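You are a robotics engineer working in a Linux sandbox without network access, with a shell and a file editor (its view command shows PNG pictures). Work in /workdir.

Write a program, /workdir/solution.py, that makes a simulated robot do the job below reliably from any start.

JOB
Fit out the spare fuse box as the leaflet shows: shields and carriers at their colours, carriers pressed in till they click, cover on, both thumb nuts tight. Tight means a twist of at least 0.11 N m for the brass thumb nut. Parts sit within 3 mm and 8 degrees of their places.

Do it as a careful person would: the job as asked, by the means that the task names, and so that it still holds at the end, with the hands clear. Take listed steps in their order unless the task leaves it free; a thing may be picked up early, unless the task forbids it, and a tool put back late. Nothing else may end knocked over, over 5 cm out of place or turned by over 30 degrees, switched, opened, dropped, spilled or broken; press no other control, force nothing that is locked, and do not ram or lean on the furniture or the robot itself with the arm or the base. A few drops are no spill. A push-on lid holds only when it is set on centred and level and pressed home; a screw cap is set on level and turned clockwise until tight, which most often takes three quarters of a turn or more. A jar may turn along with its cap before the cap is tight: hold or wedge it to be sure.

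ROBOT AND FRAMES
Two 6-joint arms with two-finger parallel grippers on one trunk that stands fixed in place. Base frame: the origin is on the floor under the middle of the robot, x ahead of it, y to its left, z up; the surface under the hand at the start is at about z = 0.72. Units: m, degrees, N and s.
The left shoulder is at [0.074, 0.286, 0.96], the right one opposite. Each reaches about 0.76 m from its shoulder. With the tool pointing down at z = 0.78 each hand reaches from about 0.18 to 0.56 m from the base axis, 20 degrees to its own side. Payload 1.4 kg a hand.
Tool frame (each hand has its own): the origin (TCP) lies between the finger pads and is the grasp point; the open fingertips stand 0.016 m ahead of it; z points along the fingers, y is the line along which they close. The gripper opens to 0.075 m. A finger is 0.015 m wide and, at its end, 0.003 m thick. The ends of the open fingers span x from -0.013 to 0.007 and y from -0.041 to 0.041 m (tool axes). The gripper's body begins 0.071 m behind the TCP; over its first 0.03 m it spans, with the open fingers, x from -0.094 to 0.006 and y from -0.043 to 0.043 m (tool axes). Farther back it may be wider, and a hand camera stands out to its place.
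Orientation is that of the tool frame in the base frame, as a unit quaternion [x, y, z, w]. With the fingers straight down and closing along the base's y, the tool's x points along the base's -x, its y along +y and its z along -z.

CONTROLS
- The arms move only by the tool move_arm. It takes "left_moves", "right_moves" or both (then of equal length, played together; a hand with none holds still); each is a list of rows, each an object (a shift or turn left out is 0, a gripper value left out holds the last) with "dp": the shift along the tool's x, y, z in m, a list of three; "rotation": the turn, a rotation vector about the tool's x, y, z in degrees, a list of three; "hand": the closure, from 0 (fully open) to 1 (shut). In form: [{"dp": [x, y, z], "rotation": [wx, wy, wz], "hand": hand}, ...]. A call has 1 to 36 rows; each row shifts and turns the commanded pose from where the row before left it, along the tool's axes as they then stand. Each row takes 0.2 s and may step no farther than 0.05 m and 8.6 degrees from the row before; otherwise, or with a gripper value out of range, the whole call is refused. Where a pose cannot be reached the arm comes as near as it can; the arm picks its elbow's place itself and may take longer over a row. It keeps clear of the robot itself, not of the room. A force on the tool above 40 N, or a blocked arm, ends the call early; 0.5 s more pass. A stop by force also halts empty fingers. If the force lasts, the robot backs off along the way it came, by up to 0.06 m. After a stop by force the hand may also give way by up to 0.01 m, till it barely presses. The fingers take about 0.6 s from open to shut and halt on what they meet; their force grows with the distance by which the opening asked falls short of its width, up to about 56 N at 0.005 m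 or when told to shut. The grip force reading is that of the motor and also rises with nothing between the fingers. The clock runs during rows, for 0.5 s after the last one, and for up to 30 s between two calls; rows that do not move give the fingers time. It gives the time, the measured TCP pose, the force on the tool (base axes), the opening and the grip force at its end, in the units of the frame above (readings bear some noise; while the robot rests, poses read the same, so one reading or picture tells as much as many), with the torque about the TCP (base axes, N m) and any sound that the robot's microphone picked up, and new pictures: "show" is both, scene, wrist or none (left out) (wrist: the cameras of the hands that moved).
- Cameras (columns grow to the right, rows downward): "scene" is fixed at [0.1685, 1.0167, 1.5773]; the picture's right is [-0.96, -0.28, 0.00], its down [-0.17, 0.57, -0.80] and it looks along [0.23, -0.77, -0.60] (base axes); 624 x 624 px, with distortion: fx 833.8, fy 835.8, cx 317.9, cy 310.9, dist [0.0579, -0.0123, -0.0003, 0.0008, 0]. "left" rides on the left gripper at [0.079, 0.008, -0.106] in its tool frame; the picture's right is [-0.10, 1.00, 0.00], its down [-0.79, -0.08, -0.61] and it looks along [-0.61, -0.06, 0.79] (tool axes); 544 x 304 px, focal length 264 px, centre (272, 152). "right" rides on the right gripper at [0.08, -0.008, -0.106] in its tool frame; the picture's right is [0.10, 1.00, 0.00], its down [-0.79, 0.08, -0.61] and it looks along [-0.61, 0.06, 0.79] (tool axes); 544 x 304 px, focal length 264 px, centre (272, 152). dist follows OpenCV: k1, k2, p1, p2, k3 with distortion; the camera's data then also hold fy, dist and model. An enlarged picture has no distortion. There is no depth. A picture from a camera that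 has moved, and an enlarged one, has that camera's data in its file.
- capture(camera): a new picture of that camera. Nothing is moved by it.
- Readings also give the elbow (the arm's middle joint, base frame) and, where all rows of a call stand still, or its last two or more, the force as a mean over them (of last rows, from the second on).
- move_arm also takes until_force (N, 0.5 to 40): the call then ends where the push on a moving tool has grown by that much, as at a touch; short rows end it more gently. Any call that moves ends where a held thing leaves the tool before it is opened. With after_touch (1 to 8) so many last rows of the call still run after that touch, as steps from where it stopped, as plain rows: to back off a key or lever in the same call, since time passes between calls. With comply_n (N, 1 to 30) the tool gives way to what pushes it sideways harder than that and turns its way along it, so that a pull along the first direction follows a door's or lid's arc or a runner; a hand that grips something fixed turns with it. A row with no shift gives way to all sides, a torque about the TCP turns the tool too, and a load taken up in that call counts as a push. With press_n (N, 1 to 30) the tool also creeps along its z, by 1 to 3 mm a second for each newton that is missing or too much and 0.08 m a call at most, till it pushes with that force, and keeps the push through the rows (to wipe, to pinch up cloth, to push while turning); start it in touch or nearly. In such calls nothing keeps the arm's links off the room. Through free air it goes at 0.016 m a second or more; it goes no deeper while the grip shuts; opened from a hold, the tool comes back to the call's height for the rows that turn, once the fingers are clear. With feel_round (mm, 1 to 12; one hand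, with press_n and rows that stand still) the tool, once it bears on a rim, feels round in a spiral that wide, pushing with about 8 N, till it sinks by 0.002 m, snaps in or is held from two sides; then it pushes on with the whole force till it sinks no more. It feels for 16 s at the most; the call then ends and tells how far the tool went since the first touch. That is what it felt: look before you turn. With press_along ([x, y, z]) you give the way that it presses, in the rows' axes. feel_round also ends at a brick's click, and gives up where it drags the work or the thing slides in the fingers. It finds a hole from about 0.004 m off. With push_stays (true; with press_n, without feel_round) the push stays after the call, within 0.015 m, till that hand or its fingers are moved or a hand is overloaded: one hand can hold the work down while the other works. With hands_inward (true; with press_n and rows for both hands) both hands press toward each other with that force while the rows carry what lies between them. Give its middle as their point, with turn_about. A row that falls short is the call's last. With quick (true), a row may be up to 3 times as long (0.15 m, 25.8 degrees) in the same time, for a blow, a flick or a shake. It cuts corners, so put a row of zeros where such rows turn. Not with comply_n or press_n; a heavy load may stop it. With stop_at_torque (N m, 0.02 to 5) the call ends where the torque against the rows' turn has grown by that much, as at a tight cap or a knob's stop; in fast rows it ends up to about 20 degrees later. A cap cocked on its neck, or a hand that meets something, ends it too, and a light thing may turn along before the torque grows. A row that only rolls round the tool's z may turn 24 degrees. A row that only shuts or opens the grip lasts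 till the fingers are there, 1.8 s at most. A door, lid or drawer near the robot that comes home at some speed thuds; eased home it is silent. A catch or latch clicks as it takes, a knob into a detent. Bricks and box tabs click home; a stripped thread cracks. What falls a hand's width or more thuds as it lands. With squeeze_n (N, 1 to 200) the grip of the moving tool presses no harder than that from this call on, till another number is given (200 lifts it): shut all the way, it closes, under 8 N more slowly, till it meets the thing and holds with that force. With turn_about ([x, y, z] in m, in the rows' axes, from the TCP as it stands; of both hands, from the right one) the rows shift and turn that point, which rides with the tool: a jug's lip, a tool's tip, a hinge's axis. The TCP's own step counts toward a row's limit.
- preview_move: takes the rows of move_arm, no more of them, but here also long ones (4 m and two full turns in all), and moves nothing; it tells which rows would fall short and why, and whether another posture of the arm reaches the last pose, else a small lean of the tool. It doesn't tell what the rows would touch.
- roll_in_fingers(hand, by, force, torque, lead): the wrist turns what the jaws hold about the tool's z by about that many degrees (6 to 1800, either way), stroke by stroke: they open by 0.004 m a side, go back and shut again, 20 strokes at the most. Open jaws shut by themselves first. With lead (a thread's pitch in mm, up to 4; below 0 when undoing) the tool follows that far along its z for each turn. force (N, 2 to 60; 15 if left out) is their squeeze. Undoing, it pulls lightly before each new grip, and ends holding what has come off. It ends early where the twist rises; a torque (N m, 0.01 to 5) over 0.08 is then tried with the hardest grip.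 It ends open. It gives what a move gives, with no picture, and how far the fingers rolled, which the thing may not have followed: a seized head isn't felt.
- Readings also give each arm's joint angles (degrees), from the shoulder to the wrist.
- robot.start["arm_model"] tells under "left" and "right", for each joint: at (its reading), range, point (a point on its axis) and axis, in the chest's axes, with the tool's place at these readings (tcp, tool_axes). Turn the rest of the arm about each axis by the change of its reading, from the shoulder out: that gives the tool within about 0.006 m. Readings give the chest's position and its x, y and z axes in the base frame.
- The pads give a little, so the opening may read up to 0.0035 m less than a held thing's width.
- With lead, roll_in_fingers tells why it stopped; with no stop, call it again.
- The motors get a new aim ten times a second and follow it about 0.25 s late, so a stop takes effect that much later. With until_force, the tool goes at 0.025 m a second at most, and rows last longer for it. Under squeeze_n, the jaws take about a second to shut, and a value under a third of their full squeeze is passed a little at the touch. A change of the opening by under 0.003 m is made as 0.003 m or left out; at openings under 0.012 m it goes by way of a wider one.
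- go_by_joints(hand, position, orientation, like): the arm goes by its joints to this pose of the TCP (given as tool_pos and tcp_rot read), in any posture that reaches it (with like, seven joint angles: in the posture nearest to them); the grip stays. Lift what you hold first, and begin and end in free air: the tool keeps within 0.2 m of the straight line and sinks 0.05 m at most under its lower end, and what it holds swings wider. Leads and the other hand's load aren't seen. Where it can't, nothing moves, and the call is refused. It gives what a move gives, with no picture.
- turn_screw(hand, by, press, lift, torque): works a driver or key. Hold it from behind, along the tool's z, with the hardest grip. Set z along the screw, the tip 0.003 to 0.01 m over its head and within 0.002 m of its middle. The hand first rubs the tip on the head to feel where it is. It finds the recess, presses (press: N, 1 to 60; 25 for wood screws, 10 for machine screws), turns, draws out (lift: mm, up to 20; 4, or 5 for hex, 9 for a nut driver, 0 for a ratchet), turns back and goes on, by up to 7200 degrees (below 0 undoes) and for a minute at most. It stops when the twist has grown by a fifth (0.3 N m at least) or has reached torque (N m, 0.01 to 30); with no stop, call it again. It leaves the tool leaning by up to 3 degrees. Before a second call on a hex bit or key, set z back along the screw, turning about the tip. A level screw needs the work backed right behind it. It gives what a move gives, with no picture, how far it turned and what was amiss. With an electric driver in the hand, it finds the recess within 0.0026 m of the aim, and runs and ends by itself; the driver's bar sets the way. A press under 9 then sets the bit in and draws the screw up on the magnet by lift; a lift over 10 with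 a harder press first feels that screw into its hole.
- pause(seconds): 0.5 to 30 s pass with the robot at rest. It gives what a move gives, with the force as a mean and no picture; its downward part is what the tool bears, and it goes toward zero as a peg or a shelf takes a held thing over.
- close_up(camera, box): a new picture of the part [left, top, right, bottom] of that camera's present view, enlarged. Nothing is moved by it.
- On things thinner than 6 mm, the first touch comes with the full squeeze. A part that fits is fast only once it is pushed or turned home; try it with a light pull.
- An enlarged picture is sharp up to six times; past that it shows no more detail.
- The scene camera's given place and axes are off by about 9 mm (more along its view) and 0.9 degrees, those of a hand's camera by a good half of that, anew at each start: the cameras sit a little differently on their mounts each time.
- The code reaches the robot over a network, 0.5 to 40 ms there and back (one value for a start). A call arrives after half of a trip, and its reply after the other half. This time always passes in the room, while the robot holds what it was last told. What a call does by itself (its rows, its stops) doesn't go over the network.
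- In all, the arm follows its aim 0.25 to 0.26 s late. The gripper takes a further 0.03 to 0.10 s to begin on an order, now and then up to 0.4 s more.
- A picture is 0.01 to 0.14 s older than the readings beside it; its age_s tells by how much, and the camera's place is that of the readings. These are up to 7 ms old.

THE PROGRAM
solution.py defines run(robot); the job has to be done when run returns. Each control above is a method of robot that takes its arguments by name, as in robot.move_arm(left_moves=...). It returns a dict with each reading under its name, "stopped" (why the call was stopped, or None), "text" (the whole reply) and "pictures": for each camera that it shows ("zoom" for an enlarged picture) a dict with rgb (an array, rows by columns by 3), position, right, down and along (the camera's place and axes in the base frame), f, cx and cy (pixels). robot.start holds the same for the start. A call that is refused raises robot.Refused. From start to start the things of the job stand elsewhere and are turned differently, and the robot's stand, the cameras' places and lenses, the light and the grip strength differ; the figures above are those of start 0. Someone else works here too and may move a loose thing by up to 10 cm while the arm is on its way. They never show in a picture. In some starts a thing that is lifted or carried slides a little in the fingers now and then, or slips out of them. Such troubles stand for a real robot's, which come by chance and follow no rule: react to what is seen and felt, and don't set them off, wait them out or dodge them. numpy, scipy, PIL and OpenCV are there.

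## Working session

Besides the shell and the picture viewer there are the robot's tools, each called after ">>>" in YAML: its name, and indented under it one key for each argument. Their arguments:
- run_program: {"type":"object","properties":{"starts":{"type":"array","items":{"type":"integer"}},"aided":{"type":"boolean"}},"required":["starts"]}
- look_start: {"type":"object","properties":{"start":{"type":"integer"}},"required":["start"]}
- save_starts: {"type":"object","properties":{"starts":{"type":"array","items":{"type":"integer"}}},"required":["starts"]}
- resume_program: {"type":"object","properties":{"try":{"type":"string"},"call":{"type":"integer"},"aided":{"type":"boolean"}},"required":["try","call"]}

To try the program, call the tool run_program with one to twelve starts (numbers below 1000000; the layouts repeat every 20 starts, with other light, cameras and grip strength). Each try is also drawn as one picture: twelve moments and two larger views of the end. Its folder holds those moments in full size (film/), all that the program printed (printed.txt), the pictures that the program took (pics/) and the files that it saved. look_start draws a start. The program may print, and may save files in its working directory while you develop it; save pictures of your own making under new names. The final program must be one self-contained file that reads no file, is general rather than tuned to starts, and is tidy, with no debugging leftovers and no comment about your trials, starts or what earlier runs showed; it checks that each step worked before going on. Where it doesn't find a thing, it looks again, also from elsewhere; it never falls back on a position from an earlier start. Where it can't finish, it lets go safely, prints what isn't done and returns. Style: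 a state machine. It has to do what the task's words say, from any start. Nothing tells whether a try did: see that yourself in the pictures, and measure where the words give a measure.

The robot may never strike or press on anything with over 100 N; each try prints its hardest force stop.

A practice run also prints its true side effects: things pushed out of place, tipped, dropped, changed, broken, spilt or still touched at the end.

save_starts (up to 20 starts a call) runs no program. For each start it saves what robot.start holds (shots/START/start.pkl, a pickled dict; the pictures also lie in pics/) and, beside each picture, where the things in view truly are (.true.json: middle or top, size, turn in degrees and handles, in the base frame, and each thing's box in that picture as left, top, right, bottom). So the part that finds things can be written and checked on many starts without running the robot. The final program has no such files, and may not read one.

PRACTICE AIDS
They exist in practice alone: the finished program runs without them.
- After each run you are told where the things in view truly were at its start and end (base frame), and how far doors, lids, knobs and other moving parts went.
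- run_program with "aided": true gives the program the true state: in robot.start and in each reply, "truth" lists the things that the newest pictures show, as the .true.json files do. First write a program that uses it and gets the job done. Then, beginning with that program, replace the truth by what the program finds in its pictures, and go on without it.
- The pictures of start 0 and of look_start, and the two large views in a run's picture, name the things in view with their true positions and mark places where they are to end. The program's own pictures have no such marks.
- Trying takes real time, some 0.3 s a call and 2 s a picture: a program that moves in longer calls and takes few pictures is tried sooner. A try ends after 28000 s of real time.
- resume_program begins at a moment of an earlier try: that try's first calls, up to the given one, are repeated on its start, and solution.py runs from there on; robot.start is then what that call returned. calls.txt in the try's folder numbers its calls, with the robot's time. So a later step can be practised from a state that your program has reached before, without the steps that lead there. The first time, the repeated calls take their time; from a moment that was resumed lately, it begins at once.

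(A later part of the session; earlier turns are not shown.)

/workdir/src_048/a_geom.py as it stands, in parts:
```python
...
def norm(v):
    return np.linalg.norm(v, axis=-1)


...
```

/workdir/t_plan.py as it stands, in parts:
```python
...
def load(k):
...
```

```bash
cd /workdir && export OMP_NUM_THREADS=1 && python3 - <<'E'
import pickle,numpy as np,glob
np.set_printoptions(precision=1,suppress=True,linewidth=200)
M=pickle.load(open('runs/048_start214/mov.pkl','rb'))
for i,m in enumerate(M):
    if m['side']=='right' and i<151: print(i,m['q'].round(0),'lag',m['aim']-m['q'],'miss',m['path'][-1]-m['q'],(m['J']@(m['path'][-1]-m['q']))[:3]*1000,m['k'].get('free',''))
for f in sorted(glob.glob('runs/048*/mov.pkl')+glob.glob('runs/040*/mov.pkl')):
    M=pickle.load(open(f,'rb')); o=f[5:17]
    for s in ('left','right'):
        e=np.array([np.linalg.norm((m['J']@(m['path'][-1]-m['q']))[:3])*1000 for m in M if m['side']==s and m['k'].get('free',True)])
        o+=f'  {s} n {len(e)} med {np.median(e):.1f} p90 {np.percentile(e,90):.1f} max {e.max():.0f}'
    print(o)
E
```

```text
1 [-26.  10. 101.  70.  90. -26.] lag [-0.4  0.8 -1.   0.4 -0.8 -0.6] miss [-0.1 -0.2 -0.2 -0.3 -0.2  0. ] [ 1.9 -0.8  1.2] 
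2 [ -9.  18. 101.  51.  88.  -9.] lag [ 0.1  1.  -1.  -0.7 -0.6  0.3] miss [-0.2 -0.1 -0.1 -0.   0.  -0.3] [ 0.7 -1.7  1.1] 
3 [44. 57. 44. 76. 93. 43.] lag [ 0.2  1.5 -1.4  0.7  0.9  0.7] miss [-0.   0.3 -0.8  0.2  0.3  0.3] [2.7 0.9 1.3] 
4 [ 61.  59.  47.  59. 114.  57.] lag [-0.1  1.3  0.1 -0.3  0.8  0.7] miss [-0.2 -0.4 -0.5  0.4  0.   0.1] [2.7 0.1 5.9] 
5 [57. 61. 45. 44. 91.  2.] lag [-0.2 -1.9  0.5 -0.6 -0.5 -0.6] miss [ 0.3 -0.1  0.  -0.1 -0.1 -0. ] [-2.2  1.8  1.1] 
6 [53. 60. 43. 65. 98. 37.] lag [-0.3 -2.1  1.3  0.2  0.7  0.7] miss [ 0.  -0.5  0.9 -0.6 -0.1  0.1] [-0.6  0.1  0.2] 
7 [ 59.  62.  42.  50. 103.  26.] lag [ 0.   1.5 -1.  -1.1  0.9 -0.8] miss [-0.1  0.   0.3 -0.4  0.1 -0.2] [ 1.3 -0.4 -1.1] 
8 [ 73.  61.  45.  52. 123.  51.] lag [3.6 2.1 1.  1.5 6.9 8. ] miss [3.5 0.6 0.2 1.  6.1 7.4] [-20.1   5.5  -1.6] 
9 [26. 26. 96. 62. 88. 23.] lag [  4.1 -12.6  17.5  -9.7  -0.5   6.8] miss [  4.4 -11.3  16.8 -10.1   0.    7.4] [-43.9   9.5  -4.7] 
10 [20. 62. 35. 87. 88. 16.] lag [ -0.4 -14.8  28.2 -16.9  -0.2   3.3] miss [ -0.1 -15.9  29.1 -17.3  -0.3   3.9] [-9.9 -0.8  2.4] 
11 [-28.   9.  99.  73.  90. -28.] lag [-0.6 -2.8  3.3 -4.3 -2.8 -0.2] miss [-0.3 -1.5  4.2 -4.7 -2.3  0.5] [  2.7   5.2 -13.7] 
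113 [ 24.  35. 103.  28. 110.  49.] lag [ 0.6  1.4 -0.7 -3.   1.3  1.2] miss [ 0.5  0.4 -1.5 -2.2  0.5  0.6] [15.8 10.6  5.2] 
114 [ 25.  40. 103.  20. 111.  49.] lag [ 0.5  1.7 -2.2 -2.9  1.3  0.8] miss [ 0.5  0.3 -0.4 -0.7  0.5  0.2] [3.7 4.1 0.3] 
115 [ 26.  39. 106.  17. 114.  49.] lag [ 0.6 -0.8 -1.  -3.   1.5  1. ] miss [ 0.3  0.5 -0.8 -0.6  0.5  0.4] [5.3 4.  0.6] 
116 [ 27.  39. 106.  16. 115.  49.] lag [ 0.6  1.8 -2.4 -3.2  1.5  1.2] miss [ 0.2  0.2 -0.3 -0.5  0.3  0.5] [3.  2.3 0.4] 
117 [ 27.  41. 107.  12. 115.  49.] lag [ 0.7  2.3 -1.3 -3.1  1.2  1.2] miss [ 0.2  0.6 -0.7 -0.3  0.   0.3] [ 3.2  3.7 -1.3] 
118 [ 27.  36. 105.  19. 115.  49.] lag [ 0.3 -1.2 -1.7 -2.7  0.5  0.4] miss [ 0.1 -0.2  0.7 -1.3  0.   0.1] [ 1.   1.3 -0.4] False
119 [-11.  26. 136.  24.  52.  80.] lag [ 1.4  2.7  0.3 -7.2 -3.3  3.2] miss [ 1.4  1.3  1.2 -4.2 -3.1  2.2] [ 2.6 11.9 -1.9] 
120 [-11.  30. 136.  21.  52.  80.] lag [ 2.3  2.9 -0.2 -7.3 -3.3  3.6] miss [ 1.8  1.4  0.7 -4.3 -3.1  2.6] [ 5.  13.1 -1.6] 
121 [-11.  33. 134.  20.  52.  80.] lag [ 2.1  2.7 -1.2 -6.5 -2.4  3.4] miss [ 1.6  1.2  0.9 -5.  -2.2  2.4] [ 5.2 10.9 -3.8] False
122 [-11.  35. 136.  15.  52.  80.] lag [ 2.2  3.3 -0.4 -6.9 -2.8  3.3] miss [ 1.7  1.9  0.6 -3.9 -2.6  2.3] [ 1.7 12.3 -3.9] False
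123 [-12.  25. 134.  28.  54.  79.] lag [ 1.4  0.5 -0.4 -5.7 -1.3  1.8] miss [ 1.1  0.9  1.8 -4.2 -1.8  1.5] [-0.8  8.8 -5.5] False
124 [ 16.  18. 114.  49.  89.  16.] lag [ 1.  -1.6  0.1 -3.8  0.5  0.3] miss [ 0.5 -1.   2.3 -2.4 -0.7  0.7] [-4.2  3.9 -4.5] 
125 [-28.   9.  98.  72.  90. -28.] lag [-0.5 -0.8  3.4 -4.3 -2.2 -0.4] miss [-0.4 -2.1  5.5 -2.8 -2.  -0. ] [-10.3   8.9 -14. ] 
145 [  8.  26. 110.  38.  62. -78.] lag [ 0.9  1.   1.2 -5.4 -1.5  1. ] miss [ 0.4 -0.6  1.8 -2.5 -1.3  1.3] [-2.6  6.6 -2.3] 
146 [  9.  31. 111.  32.  64. -77.] lag [ 1.1  1.4  0.4 -5.1  0.2  2.1] miss [ 0.6 -0.2  1.1 -2.2 -1.   1.1] [-0.2  7.3 -1.8] 
147 [  9.  30. 111.  32.  64. -77.] lag [ 0.9 -0.9  0.5 -5.1 -1.3  2.1] miss [ 0.4 -0.1  1.2 -2.2 -1.1  1.1] [-1.   6.2 -2.9] 
148 [  9.  30. 111.  32.  64. -77.] lag [ 0.9 -1.   0.5 -5.1 -1.5  2. ] miss [ 0.4 -0.2  1.2 -2.2 -1.3  1. ] [-0.8  6.7 -2.1] 
149 [  9.  30. 111.  32.  64. -77.] lag [ 0.9 -1.1  0.7 -5.5 -1.4  2.1] miss [ 0.5 -0.3  1.3 -2.6 -1.2  1.1] [ 0.1  7.  -2. ] 
150 [  9.  30. 111.  32.  64. -77.] lag [ 0.9 -1.1  0.5 -5.7 -1.5  2.1] miss [ 0.4 -0.2  1.2 -2.8 -1.3  1.1] [ 1.4  7.2 -1.7] 
040_start104  left n 67 med 2.0 p90 4.2 max 9  right n 96 med 1.8 p90 4.3 max 6
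040_start114  left n 102 med 1.8 p90 3.7 max 9  right n 42 med 2.2 p90 4.6 max 7
040_start115  left n 105 med 1.7 p90 3.6 max 6  right n 51 med 2.1 p90 4.1 max 6
040_start116  left n 75 med 2.2 p90 4.4 max 8  right n 80 med 2.5 p90 4.2 max 8
040_start117  left n 70 med 2.4 p90 5.4 max 9  right n 75 med 2.5 p90 4.7 max 8
040_start118  left n 78 med 1.8 p90 3.3 max 6  right n 75 med 1.9 p90 3.8 max 6
040_start119  left n 77 med 2.3 p90 4.5 max 7  right n 82 med 2.6 p90 4.6 max 9
040_start120  left n 67 med 2.2 p90 4.4 max 7  right n 75 med 2.1 p90 4.8 max 7
040_start121  left n 120 med 1.9 p90 3.3 max 7  right n 56 med 2.7 p90 6.7 max 12
040_start123  left n 69 med 1.9 p90 3.6 max 6  right n 71 med 1.8 p90 4.0 max 7
040_start126  left n 84 med 2.0 p90 4.2 max 7  right n 62 med 2.0 p90 3.5 max 6
040_start131  left n 96 med 2.2 p90 5.1 max 7  right n 77 med 2.0 p90 3.9 max 36
048_start200  left n 79 med 2.2 p90 4.8 max 7  right n 76 med 2.3 p90 4.4 max 7
048_start201  left n 104 med 1.7 p90 3.7 max 7  right n 56 med 1.8 p90 3.9 max 6
048_start202  left n 70 med 1.7 p90 3.9 max 32  right n 74 med 2.3 p90 3.9 max 7
048_start204  left n 68 med 1.8 p90 4.0 max 8  right n 78 med 1.8 p90 3.4 max 18
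048_start206  left n 66 med 2.4 p90 3.9 max 7  right n 95 med 2.0 p90 4.2 max 8
048_start207  left n 108 med 2.0 p90 3.5 max 7  right n 88 med 1.8 p90 3.4 max 5
048_start208  left n 156 med 2.0 p90 3.8 max 9  right n 55 med 2.8 p90 4.7 max 5
048_start210  left n 82 med 2.5 p90 5.3 max 7  right n 97 med 2.2 p90 4.2 max 7
048_start211  left n 117 med 2.2 p90 4.0 max 6  right n 64 med 2.2 p90 4.5 max 7
048_start212  left n 105 med 2.4 p90 4.8 max 8  right n 46 med 2.8 p90 5.4 max 8
048_start213  left n 116 med 2.1 p90 4.4 max 7  right n 74 med 1.8 p90 5.5 max 8
048_start214  left n 97 med 1.7 p90 3.4 max 6  right n 87 med 7.4 p90 14.4 max 45
```

```bash
cd /workdir && sed -n 1,32p runs/048_start214/calls.txt | tr '\n' ';'; cp solution.py /tmp/keep.py; cat > solution.py <<'E'
def run(robot):
    print(robot.start['text']); print({k: v for k, v in robot.start.items() if k not in ('text', 'pictures', 'arm_model')})
E
```

```text
1 0.8 s go_by_joints;2 4.3 s move_arm;3 5.0 s go_by_joints;4 9.6 s move_arm;5 11.8 s move_arm;6 11.8 s close_up;7 16.2 s move_arm;8 16.2 s capture;9 19.1 s move_arm;10 19.1 s capture;11 22.8 s move_arm;12 22.9 s capture;13 26.1 s move_arm;14 26.2 s capture;15 28.9 s move_arm;16 28.9 s capture;17 31.0 s move_arm;18 31.1 s capture;19 35.8 s move_arm;20 35.8 s capture;21 39.6 s move_arm;22 39.6 s capture;23 41.3 s move_arm;24 45.7 s move_arm;25 47.8 s move_arm;26 47.9 s close_up;27 50.8 s move_arm;28 50.9 s capture;29 53.8 s move_arm;30 53.8 s capture;31 58.7 s move_arm;32 58.8 s capture;
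```

>>> resume_program:
  try: "048_start214"
  call: 17

```text
start 214: the program ran to its end; ended at 31 s after 0 calls; force stops 0; side effects: none; picture: runs/049_start214/film.png
truly, at the start (base frame, m): six-way fuse base middle [0.422, 0.177, 0.755], turned -96.0 degrees; green fuse shield middle [0.407, 0.495, 0.73], turned -9.0 degrees; red fuse shield middle [0.338, 0.554, 0.73], turned -87.0 degrees; yellow fuse shield middle [0.432, 0.42, 0.73], turned -87.0 degrees; blue fuse shield middle [0.346, 0.415, 0.73], turned -87.0 degrees; white fuse shield middle [0.423, 0.559, 0.73], turned -87.0 degrees; white fuse shield middle [0.342, 0.485, 0.73], turned -87.0 degrees; fuse cover middle [0.521, 0.495, 0.75], turned -87.0 degrees; green fuse carrier middle [0.333, -0.189, 0.745], turned -95.0 degrees; red fuse carrier middle [0.431, -0.058, 0.745], turned -95.0 degrees; yellow fuse carrier middle [0.346, -0.05, 0.745], turned -95.0 degrees; blue fuse carrier middle [0.474, -0.148, 0.734], turned -37.0 degrees; white fuse carrier middle [0.339, -0.12, 0.745], turned -95.0 degrees; white fuse carrier middle [0.419, -0.197, 0.745], turned -95.0 degrees; brass thumb nut middle [0.514, -0.095, 0.73], turned -95.0 degrees; brass thumb nut middle [0.518, -0.171, 0.73], turned -105.0 degrees
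truly, at the end (base frame, m): six-way fuse base middle [0.422, 0.177, 0.755], turned -96.0 degrees; green fuse shield middle [0.407, 0.495, 0.73], turned -9.0 degrees; red fuse shield middle [0.338, 0.554, 0.73], turned -87.0 degrees; yellow fuse shield middle [0.432, 0.42, 0.73], turned -87.0 degrees; blue fuse shield middle [0.346, 0.415, 0.73], turned -87.0 degrees; white fuse shield middle [0.423, 0.559, 0.73], turned -87.0 degrees; white fuse shield middle [0.342, 0.485, 0.73], turned -87.0 degrees; fuse cover middle [0.521, 0.495, 0.75], turned -87.0 degrees; green fuse carrier middle [0.333, -0.189, 0.745], turned -95.0 degrees; red fuse carrier middle [0.431, -0.058, 0.745], turned -95.0 degrees; yellow fuse carrier middle [0.346, -0.05, 0.745], turned -95.0 degrees; blue fuse carrier middle [0.474, -0.148, 0.734], turned -37.0 degrees; white fuse carrier middle [0.339, -0.12, 0.745], turned -95.0 degrees; white fuse carrier middle [0.419, -0.197, 0.745], turned -95.0 degrees; brass thumb nut middle [0.514, -0.095, 0.73], turned -95.0 degrees; brass thumb nut middle [0.518, -0.171, 0.73], turned -105.0 degrees
time: 31.0
left_tool_pos: [0.3011, 0.4407, 0.948]
left_tcp_rot: [-0.001, 1.0, -0.002, -0.003]
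left_wrist_force: [-1.8, -1.5, -1.1]
left_moment: [0.01, 0.06, 0.04]
left_finger_gap: 0.0749
left_grasp_force: 0.0
left_joint angles: [-26.3, 10.8, 0.0, 100.1, 69.5, 89.9, -26.2]
left_elbow: [0.122, 0.3309, 1.219]
right_tool_pos: [0.2865, 0.2213, 0.8504]
right_tcp_rot: [-0.12, 0.935, 0.032, 0.333]
right_wrist_force: [0.0, -0.2, 0.6]
right_moment: [0.0, 0.06, 0.06]
right_finger_gap: 0.0749
right_grasp_force: 0.0
right_joint angles: [72.8, 61.1, 0.0, 45.3, 51.5, 123.1, 51.5]
right_elbow: [0.1339, -0.0601, 1.0881]
right hand out of reach, approached as far as the arm can: row 6 (row 6: the arm would meet the robot's body; short by 0.022 m and 5.0 degrees)
right joints allow a turn about the tool's z of: [60.0, -40.0]
chest position: [0.0001, 0.0001, 0.9599]
chest axes: [[1.0, 0.0, 0.0], [0.0, 1.0, 0.0], [0.0, 0.0, 1.0]]
{'stopped': None, 'time': 31.0, 'left_tool_pos': [0.3011, 0.4407, 0.948], 'left_tcp_rot': [-0.001, 1.0, -0.002, -0.003], 'left_wrist_force': [-1.8, -1.5, -1.1], 'left_moment': [0.01, 0.06, 0.04], 'left_finger_gap': 0.0749, 'left_grasp_force': 0.0, 'left_joint angles': [-26.3, 10.8, 0.0, 100.1, 69.5, 89.9, -26.2], 'left_elbow': [0.122, 0.3309, 1.219], 'right_tool_pos': [0.2865, 0.2213, 0.8504], 'right_tcp_rot': [-0.12, 0.935, 0.032, 0.333], 'right_wrist_force': [0.0, -0.2, 0.6], 'right_moment': [0.0, 0.06, 0.06], 'right_finger_gap': 0.0749, 'right_grasp_force': 0.0, 'right_joint angles': [72.8, 61.1, 0.0, 45.3, 51.5, 123.1, 51.5], 'right_elbow': [0.1339, -0.0601, 1.0881], 'right hand out of reach, approached as far as the arm can': "row 6 (row 6: the arm would meet the robot's body; short by 0.022 m and 5.0 degrees)", "right joints allow a turn about the tool's z of": [60.0, -40.0], 'chest position': [0.0001, 0.0001, 0.9599], 'chest axes': [[1.0, 0.0, 0.0], [0.0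, 1.0, 0.0], [0.0, 0.0, 1.0]]}
```

```bash
cd /workdir && cp /tmp/keep.py solution.py; cat runs/049*/printed.txt | cut -c1-1500
```

```text
time: 31.0
left_tool_pos: [0.3011, 0.4407, 0.948]
left_tcp_rot: [-0.001, 1.0, -0.002, -0.003]
left_wrist_force: [-1.8, -1.5, -1.1]
left_moment: [0.01, 0.06, 0.04]
left_finger_gap: 0.0749
left_grasp_force: 0.0
left_joint angles: [-26.3, 10.8, 0.0, 100.1, 69.5, 89.9, -26.2]
left_elbow: [0.122, 0.3309, 1.219]
right_tool_pos: [0.2865, 0.2213, 0.8504]
right_tcp_rot: [-0.12, 0.935, 0.032, 0.333]
right_wrist_force: [0.0, -0.2, 0.6]
right_moment: [0.0, 0.06, 0.06]
right_finger_gap: 0.0749
right_grasp_force: 0.0
right_joint angles: [72.8, 61.1, 0.0, 45.3, 51.5, 123.1, 51.5]
right_elbow: [0.1339, -0.0601, 1.0881]
right hand out of reach, approached as far as the arm can: row 6 (row 6: the arm would meet the robot's body; short by 0.022 m and 5.0 degrees)
right joints allow a turn about the tool's z of: [60.0, -40.0]
chest position: [0.0001, 0.0001, 0.9599]
chest axes: [[1.0, 0.0, 0.0], [0.0, 1.0, 0.0], [0.0, 0.0, 1.0]]
{'stopped': None, 'time': 31.0, 'left_tool_pos': [0.3011, 0.4407, 0.948], 'left_tcp_rot': [-0.001, 1.0, -0.002, -0.003], 'left_wrist_force': [-1.8, -1.5, -1.1], 'left_moment': [0.01, 0.06, 0.04], 'left_finger_gap': 0.0749, 'left_grasp_force': 0.0, 'left_joint angles': [-26.3, 10.8, 0.0, 100.1, 69.5, 89.9, -26.2], 'left_elbow': [0.122, 0.3309, 1.219], 'right_tool_pos': [0.2865, 0.2213, 0.8504], 'right_tcp_rot': [-0.12, 0.935, 0.032, 0.333], 'right_wrist_force': [0.0, -0.2, 0.6], 'right_moment': [0.0, 0.06, 0.06], 'right_finger_gap': 0.0749, 'right_grasp_force': 0.0, 'right_joint angles': [72.8, 61.1, 0.0, 45.3, 51.5, 123.1, 51.5], 'right_elbow': [0.1339, -0.0601, 1.0881], 'right hand out of reach, approached as far as the arm can':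 "row 6 (row 6: the arm would meet the robot's body; short by 0.022 m and 5.0 degrees)", "right joints allow a turn about the tool's z of": [60.0, -40.0], 'chest position': [0.0001, 0.0001, 0.9599], 'chest axes': [[1.0, 0.0, 0.0], [0.0, 1.0, 0.0], [0.0, 0.0, 1.0]]}
```

```bash
cd /workdir && ls && wc -l src/*.py && cat src/e_arm.py
```

```text
__pycache__
ba.py
build.py
cams.pkl
dev.py
devhooks.py
dims.py
dims2.py
e1.py
ed.py
fing.py
fing2.py
fing3.py
hunt.py
kin.pkl
kin1.py
kin2.py
lagrows.pkl
lg.sh
lib0.py
lint.py
lq.sh
mont.py
o1.txt
o2.txt
pics
rs.sh
runs
shots
show.py
solution.py
src
src_039
src_040
src_041
src_048
src_old
start0
t.py
t1.py
t_after.py
t_after2.py
t_b.py
t_cols.py
t_find.py
t_h.py
t_h2.py
t_held.py
t_hunt.py
t_lag.py
t_lag2.py
t_last.py
t_m.py
t_m2.py
t_mov.py
t_o.py
t_plan.py
t_rack.py
t_route.py
t_s.py
t_stat.py
v
x1.py
x2.py
x3.py
x_drop.py
x_res.py
xr.py
   108 src/a_geom.py
   120 src/b_edges.py
   144 src/c_view.py
   210 src/d_shapes.py
   371 src/e_arm.py
   374 src/f_find.py
   117 src/g_plan.py
   232 src/h_world.py
   388 src/i_skills.py
   305 src/j_job.py
  2369 total


# ---------------------------------------------------------------- the arms

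JOINTS = [0, 1, 3, 4, 5, 6]             # among the seven readings
ELBOW = 2
STIFFNESS = np.radians([80, 80, 80, 10, 10, 10])        # N m a degree
DOWN = np.diag([-1.0, 1, -1])
CLEAR = 0.81            # the hands and their loads travel at this height, over the studs


class Setback(Exception):
    """A step did not go as meant; the job takes stock and tries again."""


def hand_pose(p, yaw=0.0, lean=0.0):
    """Fingers down, the camera on the robot's side at yaw 0; the hand leans to the camera's side."""
    return pose(p, rot(Z, yaw) @ rot(Y, -lean) @ DOWN)


def heading_of(T):
    return yaw_of(T @ pose(R=DOWN))


class Chain:
    """An arm's joints, as the robot's own model gives them."""

    def __init__(self, start, side):
        model = start['arm_model'][side]
        chest = pose(start['chest position'], square(np.array(start['chest axes']).T))
        self.zero = np.array(model['at'])[JOINTS]
        self.low, self.high = np.array(model['range'])[JOINTS].T
        self.points = apply(chest, np.array(model['point'])[JOINTS])
        self.axes = unit(np.array(model['axis'])[JOINTS] @ chest[:3, :3].T)
        self.tool = chest @ pose(model['tcp'], square(np.array(model['tool_axes']).T))

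    def forward(self, q):
        """The tool's pose, and its shift and turn for a degree of each joint."""
        T, axes, points = np.eye(4), [], []
        for axis, point, angle in zip(self.axes, self.points, q - self.zero):
            axes.append(T[:3, :3] @ axis)
            points.append(apply(T, point))
            R = rot(axis, angle)
            T = T @ pose(point - R @ point, R)
        T = T @ self.tool
        return T, np.radians(np.c_[np.cross(axes, T[:3, 3] - np.array(points)), axes].T)

    def inverse(self, goal, q):
        stretched = 0
        for _ in range(30):
            T, J = self.forward(q)
            miss = np.r_[goal[:3, 3] - T[:3, 3], rotvec(goal[:3, :3] @ T[:3, :3].T)]
            if np.abs(miss).max() < 2e-6:
                return q
            step = np.linalg.solve(J.T @ J + 1e-10 * np.eye(6), J.T @ miss)
            q = q + step * min(1, 25 / np.abs(step).max())
            stretched += q[ELBOW] < 18
            if stretched == 4:
                break
            q[ELBOW] = max(q[ELBOW], 18)
        return None

    def room(self, q):
        """Degrees to the nearest limit; a nearly straight elbow counts as one."""
        return min((q - self.low).min(), (self.high - q).min(), (q[ELBOW] - 24) / 2)


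class Lag:
    """How many degrees the joints come to rest short of their aims, learnt by a Kalman filter.

    It learns each joint's friction and sag, and by what twist the robot's aim differs from ours.
    """

    FRICTION = np.array([0.33, 0.34, 0.56, 0.7, 0.58, 0.58])
    LOAD = np.array([0, 140, 80, 0, 0, 0])
    NOISE = np.array([0.12, 0.2, 0.28, 0.25, 0.15, 0.16])
    DRIFT = np.array([0.04, 0.08, 0.12, 0.12, 0.04, 0.04])

    def __init__(self, chain):
        self.chain, self.x = chain, np.zeros(18)
        self.cov = np.diag(np.r_[[0.08] * 6, [0.15] * 6, [0] * 6] ** 2)

    def forget_aim(self):
        self.x[12:], self.cov[12:], self.cov[:, 12:] = 0, 0, 0
        self.cov[12:, 12:] = np.diag(spread(0.7, 0.1) ** 2)

    def model(self, q, way):
        T, J = self.chain.forward(q)
        H = np.c_[np.diag(way), np.eye(6), np.linalg.solve(J, lever(T[:3, 3] - (0.4, 0, 0.85)))]
        return way * (self.FRICTION - self.LOAD * J[2]) + H @ self.x, H

    def learn(self, path, aim, q):
        """Take in where the joints came to rest at the end of a path through free air."""
        way = np.sign(path[-1] - path[-2])
        steady = np.cumprod(way * np.diff(path, axis=0)[::-1] >= 0, axis=0)
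        run = (way * steady * np.diff(path, axis=0)[::-1]).sum(0)
        lag, H = self.model(q, way)
        miss = aim - q - lag
        self.cov[6:12, 6:12] += np.diag(self.DRIFT ** 2) * (min(np.ptp(path, axis=0).max() / 30, 1) + 0.02)
        k = run > 0.3
        doubt = H[k] @ self.cov @ H[k].T + np.diag(self.NOISE[k] ** 2)
        if k.any() and miss[k] @ np.linalg.solve(doubt, miss[k]) < 60:
            gain = self.cov @ H[k].T @ np.linalg.inv(doubt)
            self.x, self.cov = self.x + gain @ miss[k], self.cov - gain @ H[k] @ self.cov


class Arm:
    """One arm with its hand and camera. Poses are true ones, as far as the camera has taught.

    The joints are springs with friction, so each is aimed past its goal by its lag, and is
    aimed at where it stands when it is to stay.
    """

    def __init__(self, robot, side):
        self.robot, self.side, self.sign = robot, side, 1 if side == 'left' else -1
        self.chain = Chain(robot.start, side)
        self.stand, self.offsets, self.lag = np.zeros(3), np.zeros(6), Lag(self.chain)
        self.sightings, self.wide = [], View(robot.start['pictures'][side])
        self.held, self.in_hand = None, None        # a part, and its pose in the tool's frame
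        self.clicked = self.slipped = False
        self.read(robot.start)
        self.lose_step()
        picture = robot.start['pictures'][side]
        axes = np.array([picture[k] for k in ('right', 'down', 'along')]).T
        self.mount = inv(self.tool) @ pose(picture['position'], square(axes))
        self.finger_mount, self.mount_cov = self.mount, np.diag(spread(4, 0.4) ** 2)

    # -- where it is

    def read(self, reply):
        self.reply = reply
        q = np.array(reply[self.side + '_joint angles'])[JOINTS]
        T, J = self.chain.forward(q)
        J, miss = J[:3], np.array(reply[self.side + '_tool_pos']) - T[:3, 3]
        self.q = q + J.T @ np.linalg.solve(J @ J.T + 1e-6 * np.eye(3), miss)
        self.gap = reply[self.side + '_finger_gap']
        self.clicked |= any(line.startswith('heard') and 'snap' in line for line in reply['text'].splitlines())
        self.twist = reply[self.side + '_moment'][2]

    def forward(self, q):
        T, J = self.chain.forward(q + self.offsets)
        return pose(self.stand) @ T, J

    def inverse(self, T, near=None):
        """The readings at which the tool is at T, or None."""
        if near is None:
            out = T[:3, 3] - self.chain.points[0]
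            heading = np.degrees(np.arctan2(out[1], out[0]))
            roll = wrap(heading - heading_of(T))
            near = np.array([-self.sign * heading, 45, 70, 55, 90, -self.sign * roll])
        q = self.chain.inverse(pose(-self.stand) @ T, near + self.offsets)
        return None if q is None else q - self.offsets

    def room(self, *poses):
        """The least joint room at these tool poses; below 0 if one is out of reach."""
        qs = (self.inverse(T) for T in poses)
        return min(-9 if q is None else self.chain.room(q) for q in qs)

    @property
    def tool(self):
        return self.forward(self.q)[0]

    @property
    def camera(self):
        return self.tool @ self.mount

    # -- moving

    def send(self, aims, rest=0, **options):
        """Aim the joints at each of these angles in turn, then wait `rest` rows.

        The robot rounds each row, so what is rounded off is made up for in the next one.
        """
        rows, longest = [], np.array([0.04, np.radians(20 if options.get('quick') else 8)])
        for aim in aims:
            for n in itertools.count(1):
                poses = [self.chain.forward(q)[0] for q in np.linspace(self.aim, aim, n + 1)]
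                if all((norm(untwist(inv(a) @ b).reshape(2, 3)) < longest).all() for a, b in zip(poses, poses[1:])):
                    break
            for T in poses[1:]:
                step = untwist(inv(self.aimed) @ T)
                dp, rotation = step[:3].round(4), np.degrees(step[3:]).round(2)
                rows.append({'dp': dp.tolist(), 'rotation': rotation.tolist()})
                self.aimed = self.aimed @ twist(np.r_[dp, np.radians(rotation)])
            self.aim = np.array(aim)
        rows += [{}] * rest
        for k in range(0, len(rows), 36):
            self.play(rows[k:k + 36], **options)

    def lose_step(self):
        """The robot has changed its aim; till it is known again, take it to be where the tool is."""
        self.aim, self.aimed, self.in_step = self.q.copy(), self.chain.forward(self.q)[0], False

    def play(self, rows, **options):
        try:
            self.read(self.robot.move_arm(**{self.side + '_moves': rows}, **options))
            trouble = self.reply['stopped']
        except self.robot.Refused as refusal:
            trouble = str(refusal)
        if trouble:
            self.slipped |= 'left the tool' in trouble
            self.lose_step()
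            raise Setback(trouble)

    def led(self, path):
        """The aims that draw the joints along a path against their friction."""
        stays = np.abs(path - self.q).max(0) < 0.1
        way, aims = np.zeros(6), []
        for q, step in zip(path[1:], np.diff(path, axis=0)):
            way = np.where(stays | (np.abs(step) < 0.01), way, np.sign(step))
            if not aims:
                aims.append(self.q + self.lag.model(self.q, 0.8 * way)[0])
            aims.append(np.where(stays, self.q, q) + self.lag.model(q, way)[0])
        return aims

    def path_to(self, goal, pace, start):
        """Joint angles along a straight line to a tool pose, `pace` m apart."""
        here = self.forward(start)[0]
        close = norm(untwist(inv(here) @ goal)[3:]) < 0.5
        end = self.inverse(goal, start if close else None)
        if end is None or self.chain.room(end) < 1.5:
            raise Setback(f'the {self.side} hand does not reach there')
        n = int(max(norm(goal[:3, 3] - here[:3, 3]), np.abs(end - start).max() * 0.005) / pace) + 1
        path = []
        for s in np.arange(1, n + 1) / n:
            q = start + s * (end - start)
            T = pose(here[:3, 3] + s * (goal - here)[:3, 3], self.forward(q)[0][:3, :3])
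            on_line = self.inverse(T, q)
            path.append(q if on_line is None or self.chain.room(on_line) < 1.5 else on_line)
        return path

    def move(self, *goals, pace=0.025, rest=3, free=True):
        """Go straight to each tool pose in turn; `free` if nothing is touched on the way."""
        path = [self.q]
        for goal in goals:
            path += self.path_to(goal, pace, path[-1])
        path = np.array(path)
        self.send(self.led(path), rest)
        if free and rest:
            self.lag.learn(path, self.aim, self.q)

    def rise(self, by, **options):
        """Go straight up, or as nearly so as the joints allow."""
        goal = shift(z=by) @ self.tool
        if self.room(goal) > 1.5:
            return self.move(goal, **options)
        J = self.forward(self.q)[1] * np.array([1, 1, 1, 0.05, 0.05, 0.05])[:, None]
        step = np.linalg.solve(J.T @ J + 1e-7 * np.eye(6), J[2] * by)
        end = np.clip(self.q + step, self.chain.low + 2, self.chain.high - 2)
        self.send(self.led(np.linspace(self.q, end, 5)), rest=3)

    def holds_fast(self):
        """Whether a light pull upward leaves the held part where it is."""
        low = self.tool[2, 3]
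        self.rise(0.01, pace=0.005, free=False)
        P('  pull', (self.tool[2, 3] - low) / MM)
        return self.tool[2, 3] - low < 0.004

    def travel(self, goal):
        """Go up, over and down to a tool pose."""
        points = hand_points(round(self.gap / MM))
        if self.held:
            points = np.r_[points, apply(self.in_hand, self.held.kind.shape.P)]
        dip = lambda T: max(0, CLEAR - apply(T, points)[:, 2].min())
        ends = [shift(z=dip(T)) @ T for T in (self.tool, goal)]
        if np.abs(untwist(inv(self.tool) @ goal) / spread(40, 15)).max() < 1:
            ends = []
        elif self.room(ends[0]) < 1.5:
            self.rise((ends.pop(0) - self.tool)[2, 3])
        elif self.held:
            more = max(dip(self.forward(q)[0]) for q in self.path_to(ends[1], 0.03, self.inverse(ends[0])))
            higher = [shift(z=more) @ T for T in ends]
            ends = higher if more > 0.01 and self.room(*higher) > 3 else ends
        self.move(*ends, goal, pace=0.03, rest=4)

    def park(self):
        self.travel(hand_pose((0.3, self.sign * 0.44, 0.95)))

    def hover(self, place):
        """Bring the held part to a pose in free air."""
        self.move(place @ inv(self.in_hand), pace=0.012)

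    def lead(self, *places, pace=0.002, rest=2):
        """Lead the held part through these poses; the soft joints give way where it touches."""
        self.move(*(T @ inv(self.in_hand) for T in places), pace=pace, rest=rest, free=False)

    def bend(self, newtons, point, q):
        """How far past `q` the joints are aimed so that a point of the tool presses straight down."""
        T, J = self.forward(q)
        rate = J[2] + np.cross(J[3:].T, T[:3, :3] @ point)[:, 2]
        return self.lag.model(q, np.zeros(6))[0] - newtons * np.degrees(rate) / STIFFNESS

    def push(self, newtons, point, since):
        self.send(np.linspace(self.aim, self.q + self.bend(newtons, point, since), 5)[1:], rest=3)

    def swing(self, axis, grip, heading):
        """Carry the hand round the z axis of a frame to a heading; `grip` is its pose in that frame."""
        start, path = heading_of(self.tool), [self.q]
        for angle in np.linspace(start, heading, int(abs(heading - start) / 13) + 2)[1:]:
            path.append(self.inverse(axis @ turn(Z, angle - heading_of(axis @ grip)) @ grip, path[-1]))
            if path[-1] is None or self.chain.room(path[-1]) < 1.5:
                raise Setback(f'the {self.side} hand does not get round')
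        self.send(self.led(np.array(path)), rest=1, quick=True)

    def get_in_step(self):
        """In free air, make the robot's own aim known again, after a call that has changed it."""
        self.lose_step()
        self.read(self.robot.go_by_joints(
            hand=self.side, position=self.aimed[:3, 3].tolist(), like=np.insert(self.q, 2, 0).tolist(),
            orientation=Rotation.from_matrix(self.aimed[:3, :3]).as_quat().tolist()))
        self.in_step = not self.reply['stopped']
        self.lag.forget_aim()

    def grip(self, gap, squeeze=None):
        """Open the fingers to a gap; at 0 they shut on what is there."""
        options = {} if squeeze is None else {'squeeze_n': squeeze}
        self.play([{'hand': float(np.clip(1 - gap / OPEN, 0, 1))}, {}, {}], **options)

    # -- seeing

    def look(self, around=None, zoom=2):
        """A picture, or an enlarged one around a point in the camera's frame."""
        if around is None:
            return View(self.robot.capture(camera=self.side)['pictures'][self.side])
        size = np.array([self.wide.width, self.wide.height])
        part = size // 16 * round(16 / zoom)
        corner = np.clip(self.wide.project(np.asarray(around)) - part / 2, 0, size - part).astype(int)
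        box = np.r_[corner, corner + part].tolist()
        return View(self.robot.close_up(camera=self.side, box=box)['pictures']['zoom'])

    def hiders(self):
        """The hand's own parts in the camera's frame."""
        return [s.moved(inv(self.mount), 0.5 * MM) for s in hand_solids(self.gap)]

    def find_fingers(self):
        """Learn how the camera sits on the hand from the outline of the open fingers."""
        guess, shape = inv(self.mount), fingers_shape(self.gap)
        view = self.look(apply(guess, (0.006, 0, -0.015)), 2)
        ray = unit(apply(guess, FINGERTIP))
        fits = [Fit([view], shape, guess, spread(4, 0.4), search=12, start=pose(ray * k * MM) @ guess)
                for k in range(-14, 15, 2)]
        best = max(fits, key=lambda fit: fit.score)
        if best.score < 0.55:
            return False
        self.mount = self.finger_mount = inv(best.T)
        self.mount_cov = best.cov + np.diag(spread(0.3, 0.25) ** 2)
        return True

    def calibrate(self, base, fit):
        """Learn the joints' errors from one more sight of the base, which stands at `base`."""
        seen = base @ inv(fit.T)
        carry = np.kron(np.eye(2), base[:3, :3]) @ lever(inv(fit.T)[:3, 3])
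        cov = 4 * carry @ fit.cov @ carry.T + np.diag(spread(0.7, 0.15) ** 2)
        self.sightings.append((self.q, seen, np.linalg.inv(cov)))
        prior = np.zeros((14, 14))
        prior[:8, :8] = np.diag(np.array([0.02, 0.02, 3, 1, 1, 3, 2, 3]) ** -2.0)
        prior[8:, 8:] = np.linalg.inv(self.mount_cov)
        x = np.r_[self.stand[:2], self.offsets, untwist(self.mount @ inv(self.finger_mount))]
        for _ in range(3):
            H, g = prior.copy(), -prior @ x
            for q, seen, weight in self.sightings:
                tool, joints = self.forward(q)
                camera = tool @ self.mount
                carry = lever((camera - tool)[:3, 3])
                J = np.c_[np.eye(6)[:, :2], carry @ joints, carry @ np.kron(np.eye(2), tool[:3, :3])]
                miss = np.r_[(seen - camera)[:3, 3], rotvec(seen[:3, :3] @ camera[:3, :3].T)]
                trust = 1 / (1 + miss @ weight @ miss / 30) if len(self.sightings) > 5 else 1
                H, g = H + trust * J.T @ weight @ J, g + trust * J.T @ weight @ miss
            x = x + np.linalg.solve(H, g)
            self.stand, self.offsets = np.r_[x[:2], 0], x[2:8]
            self.mount = twist(x[8:]) @ self.finger_mount
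```

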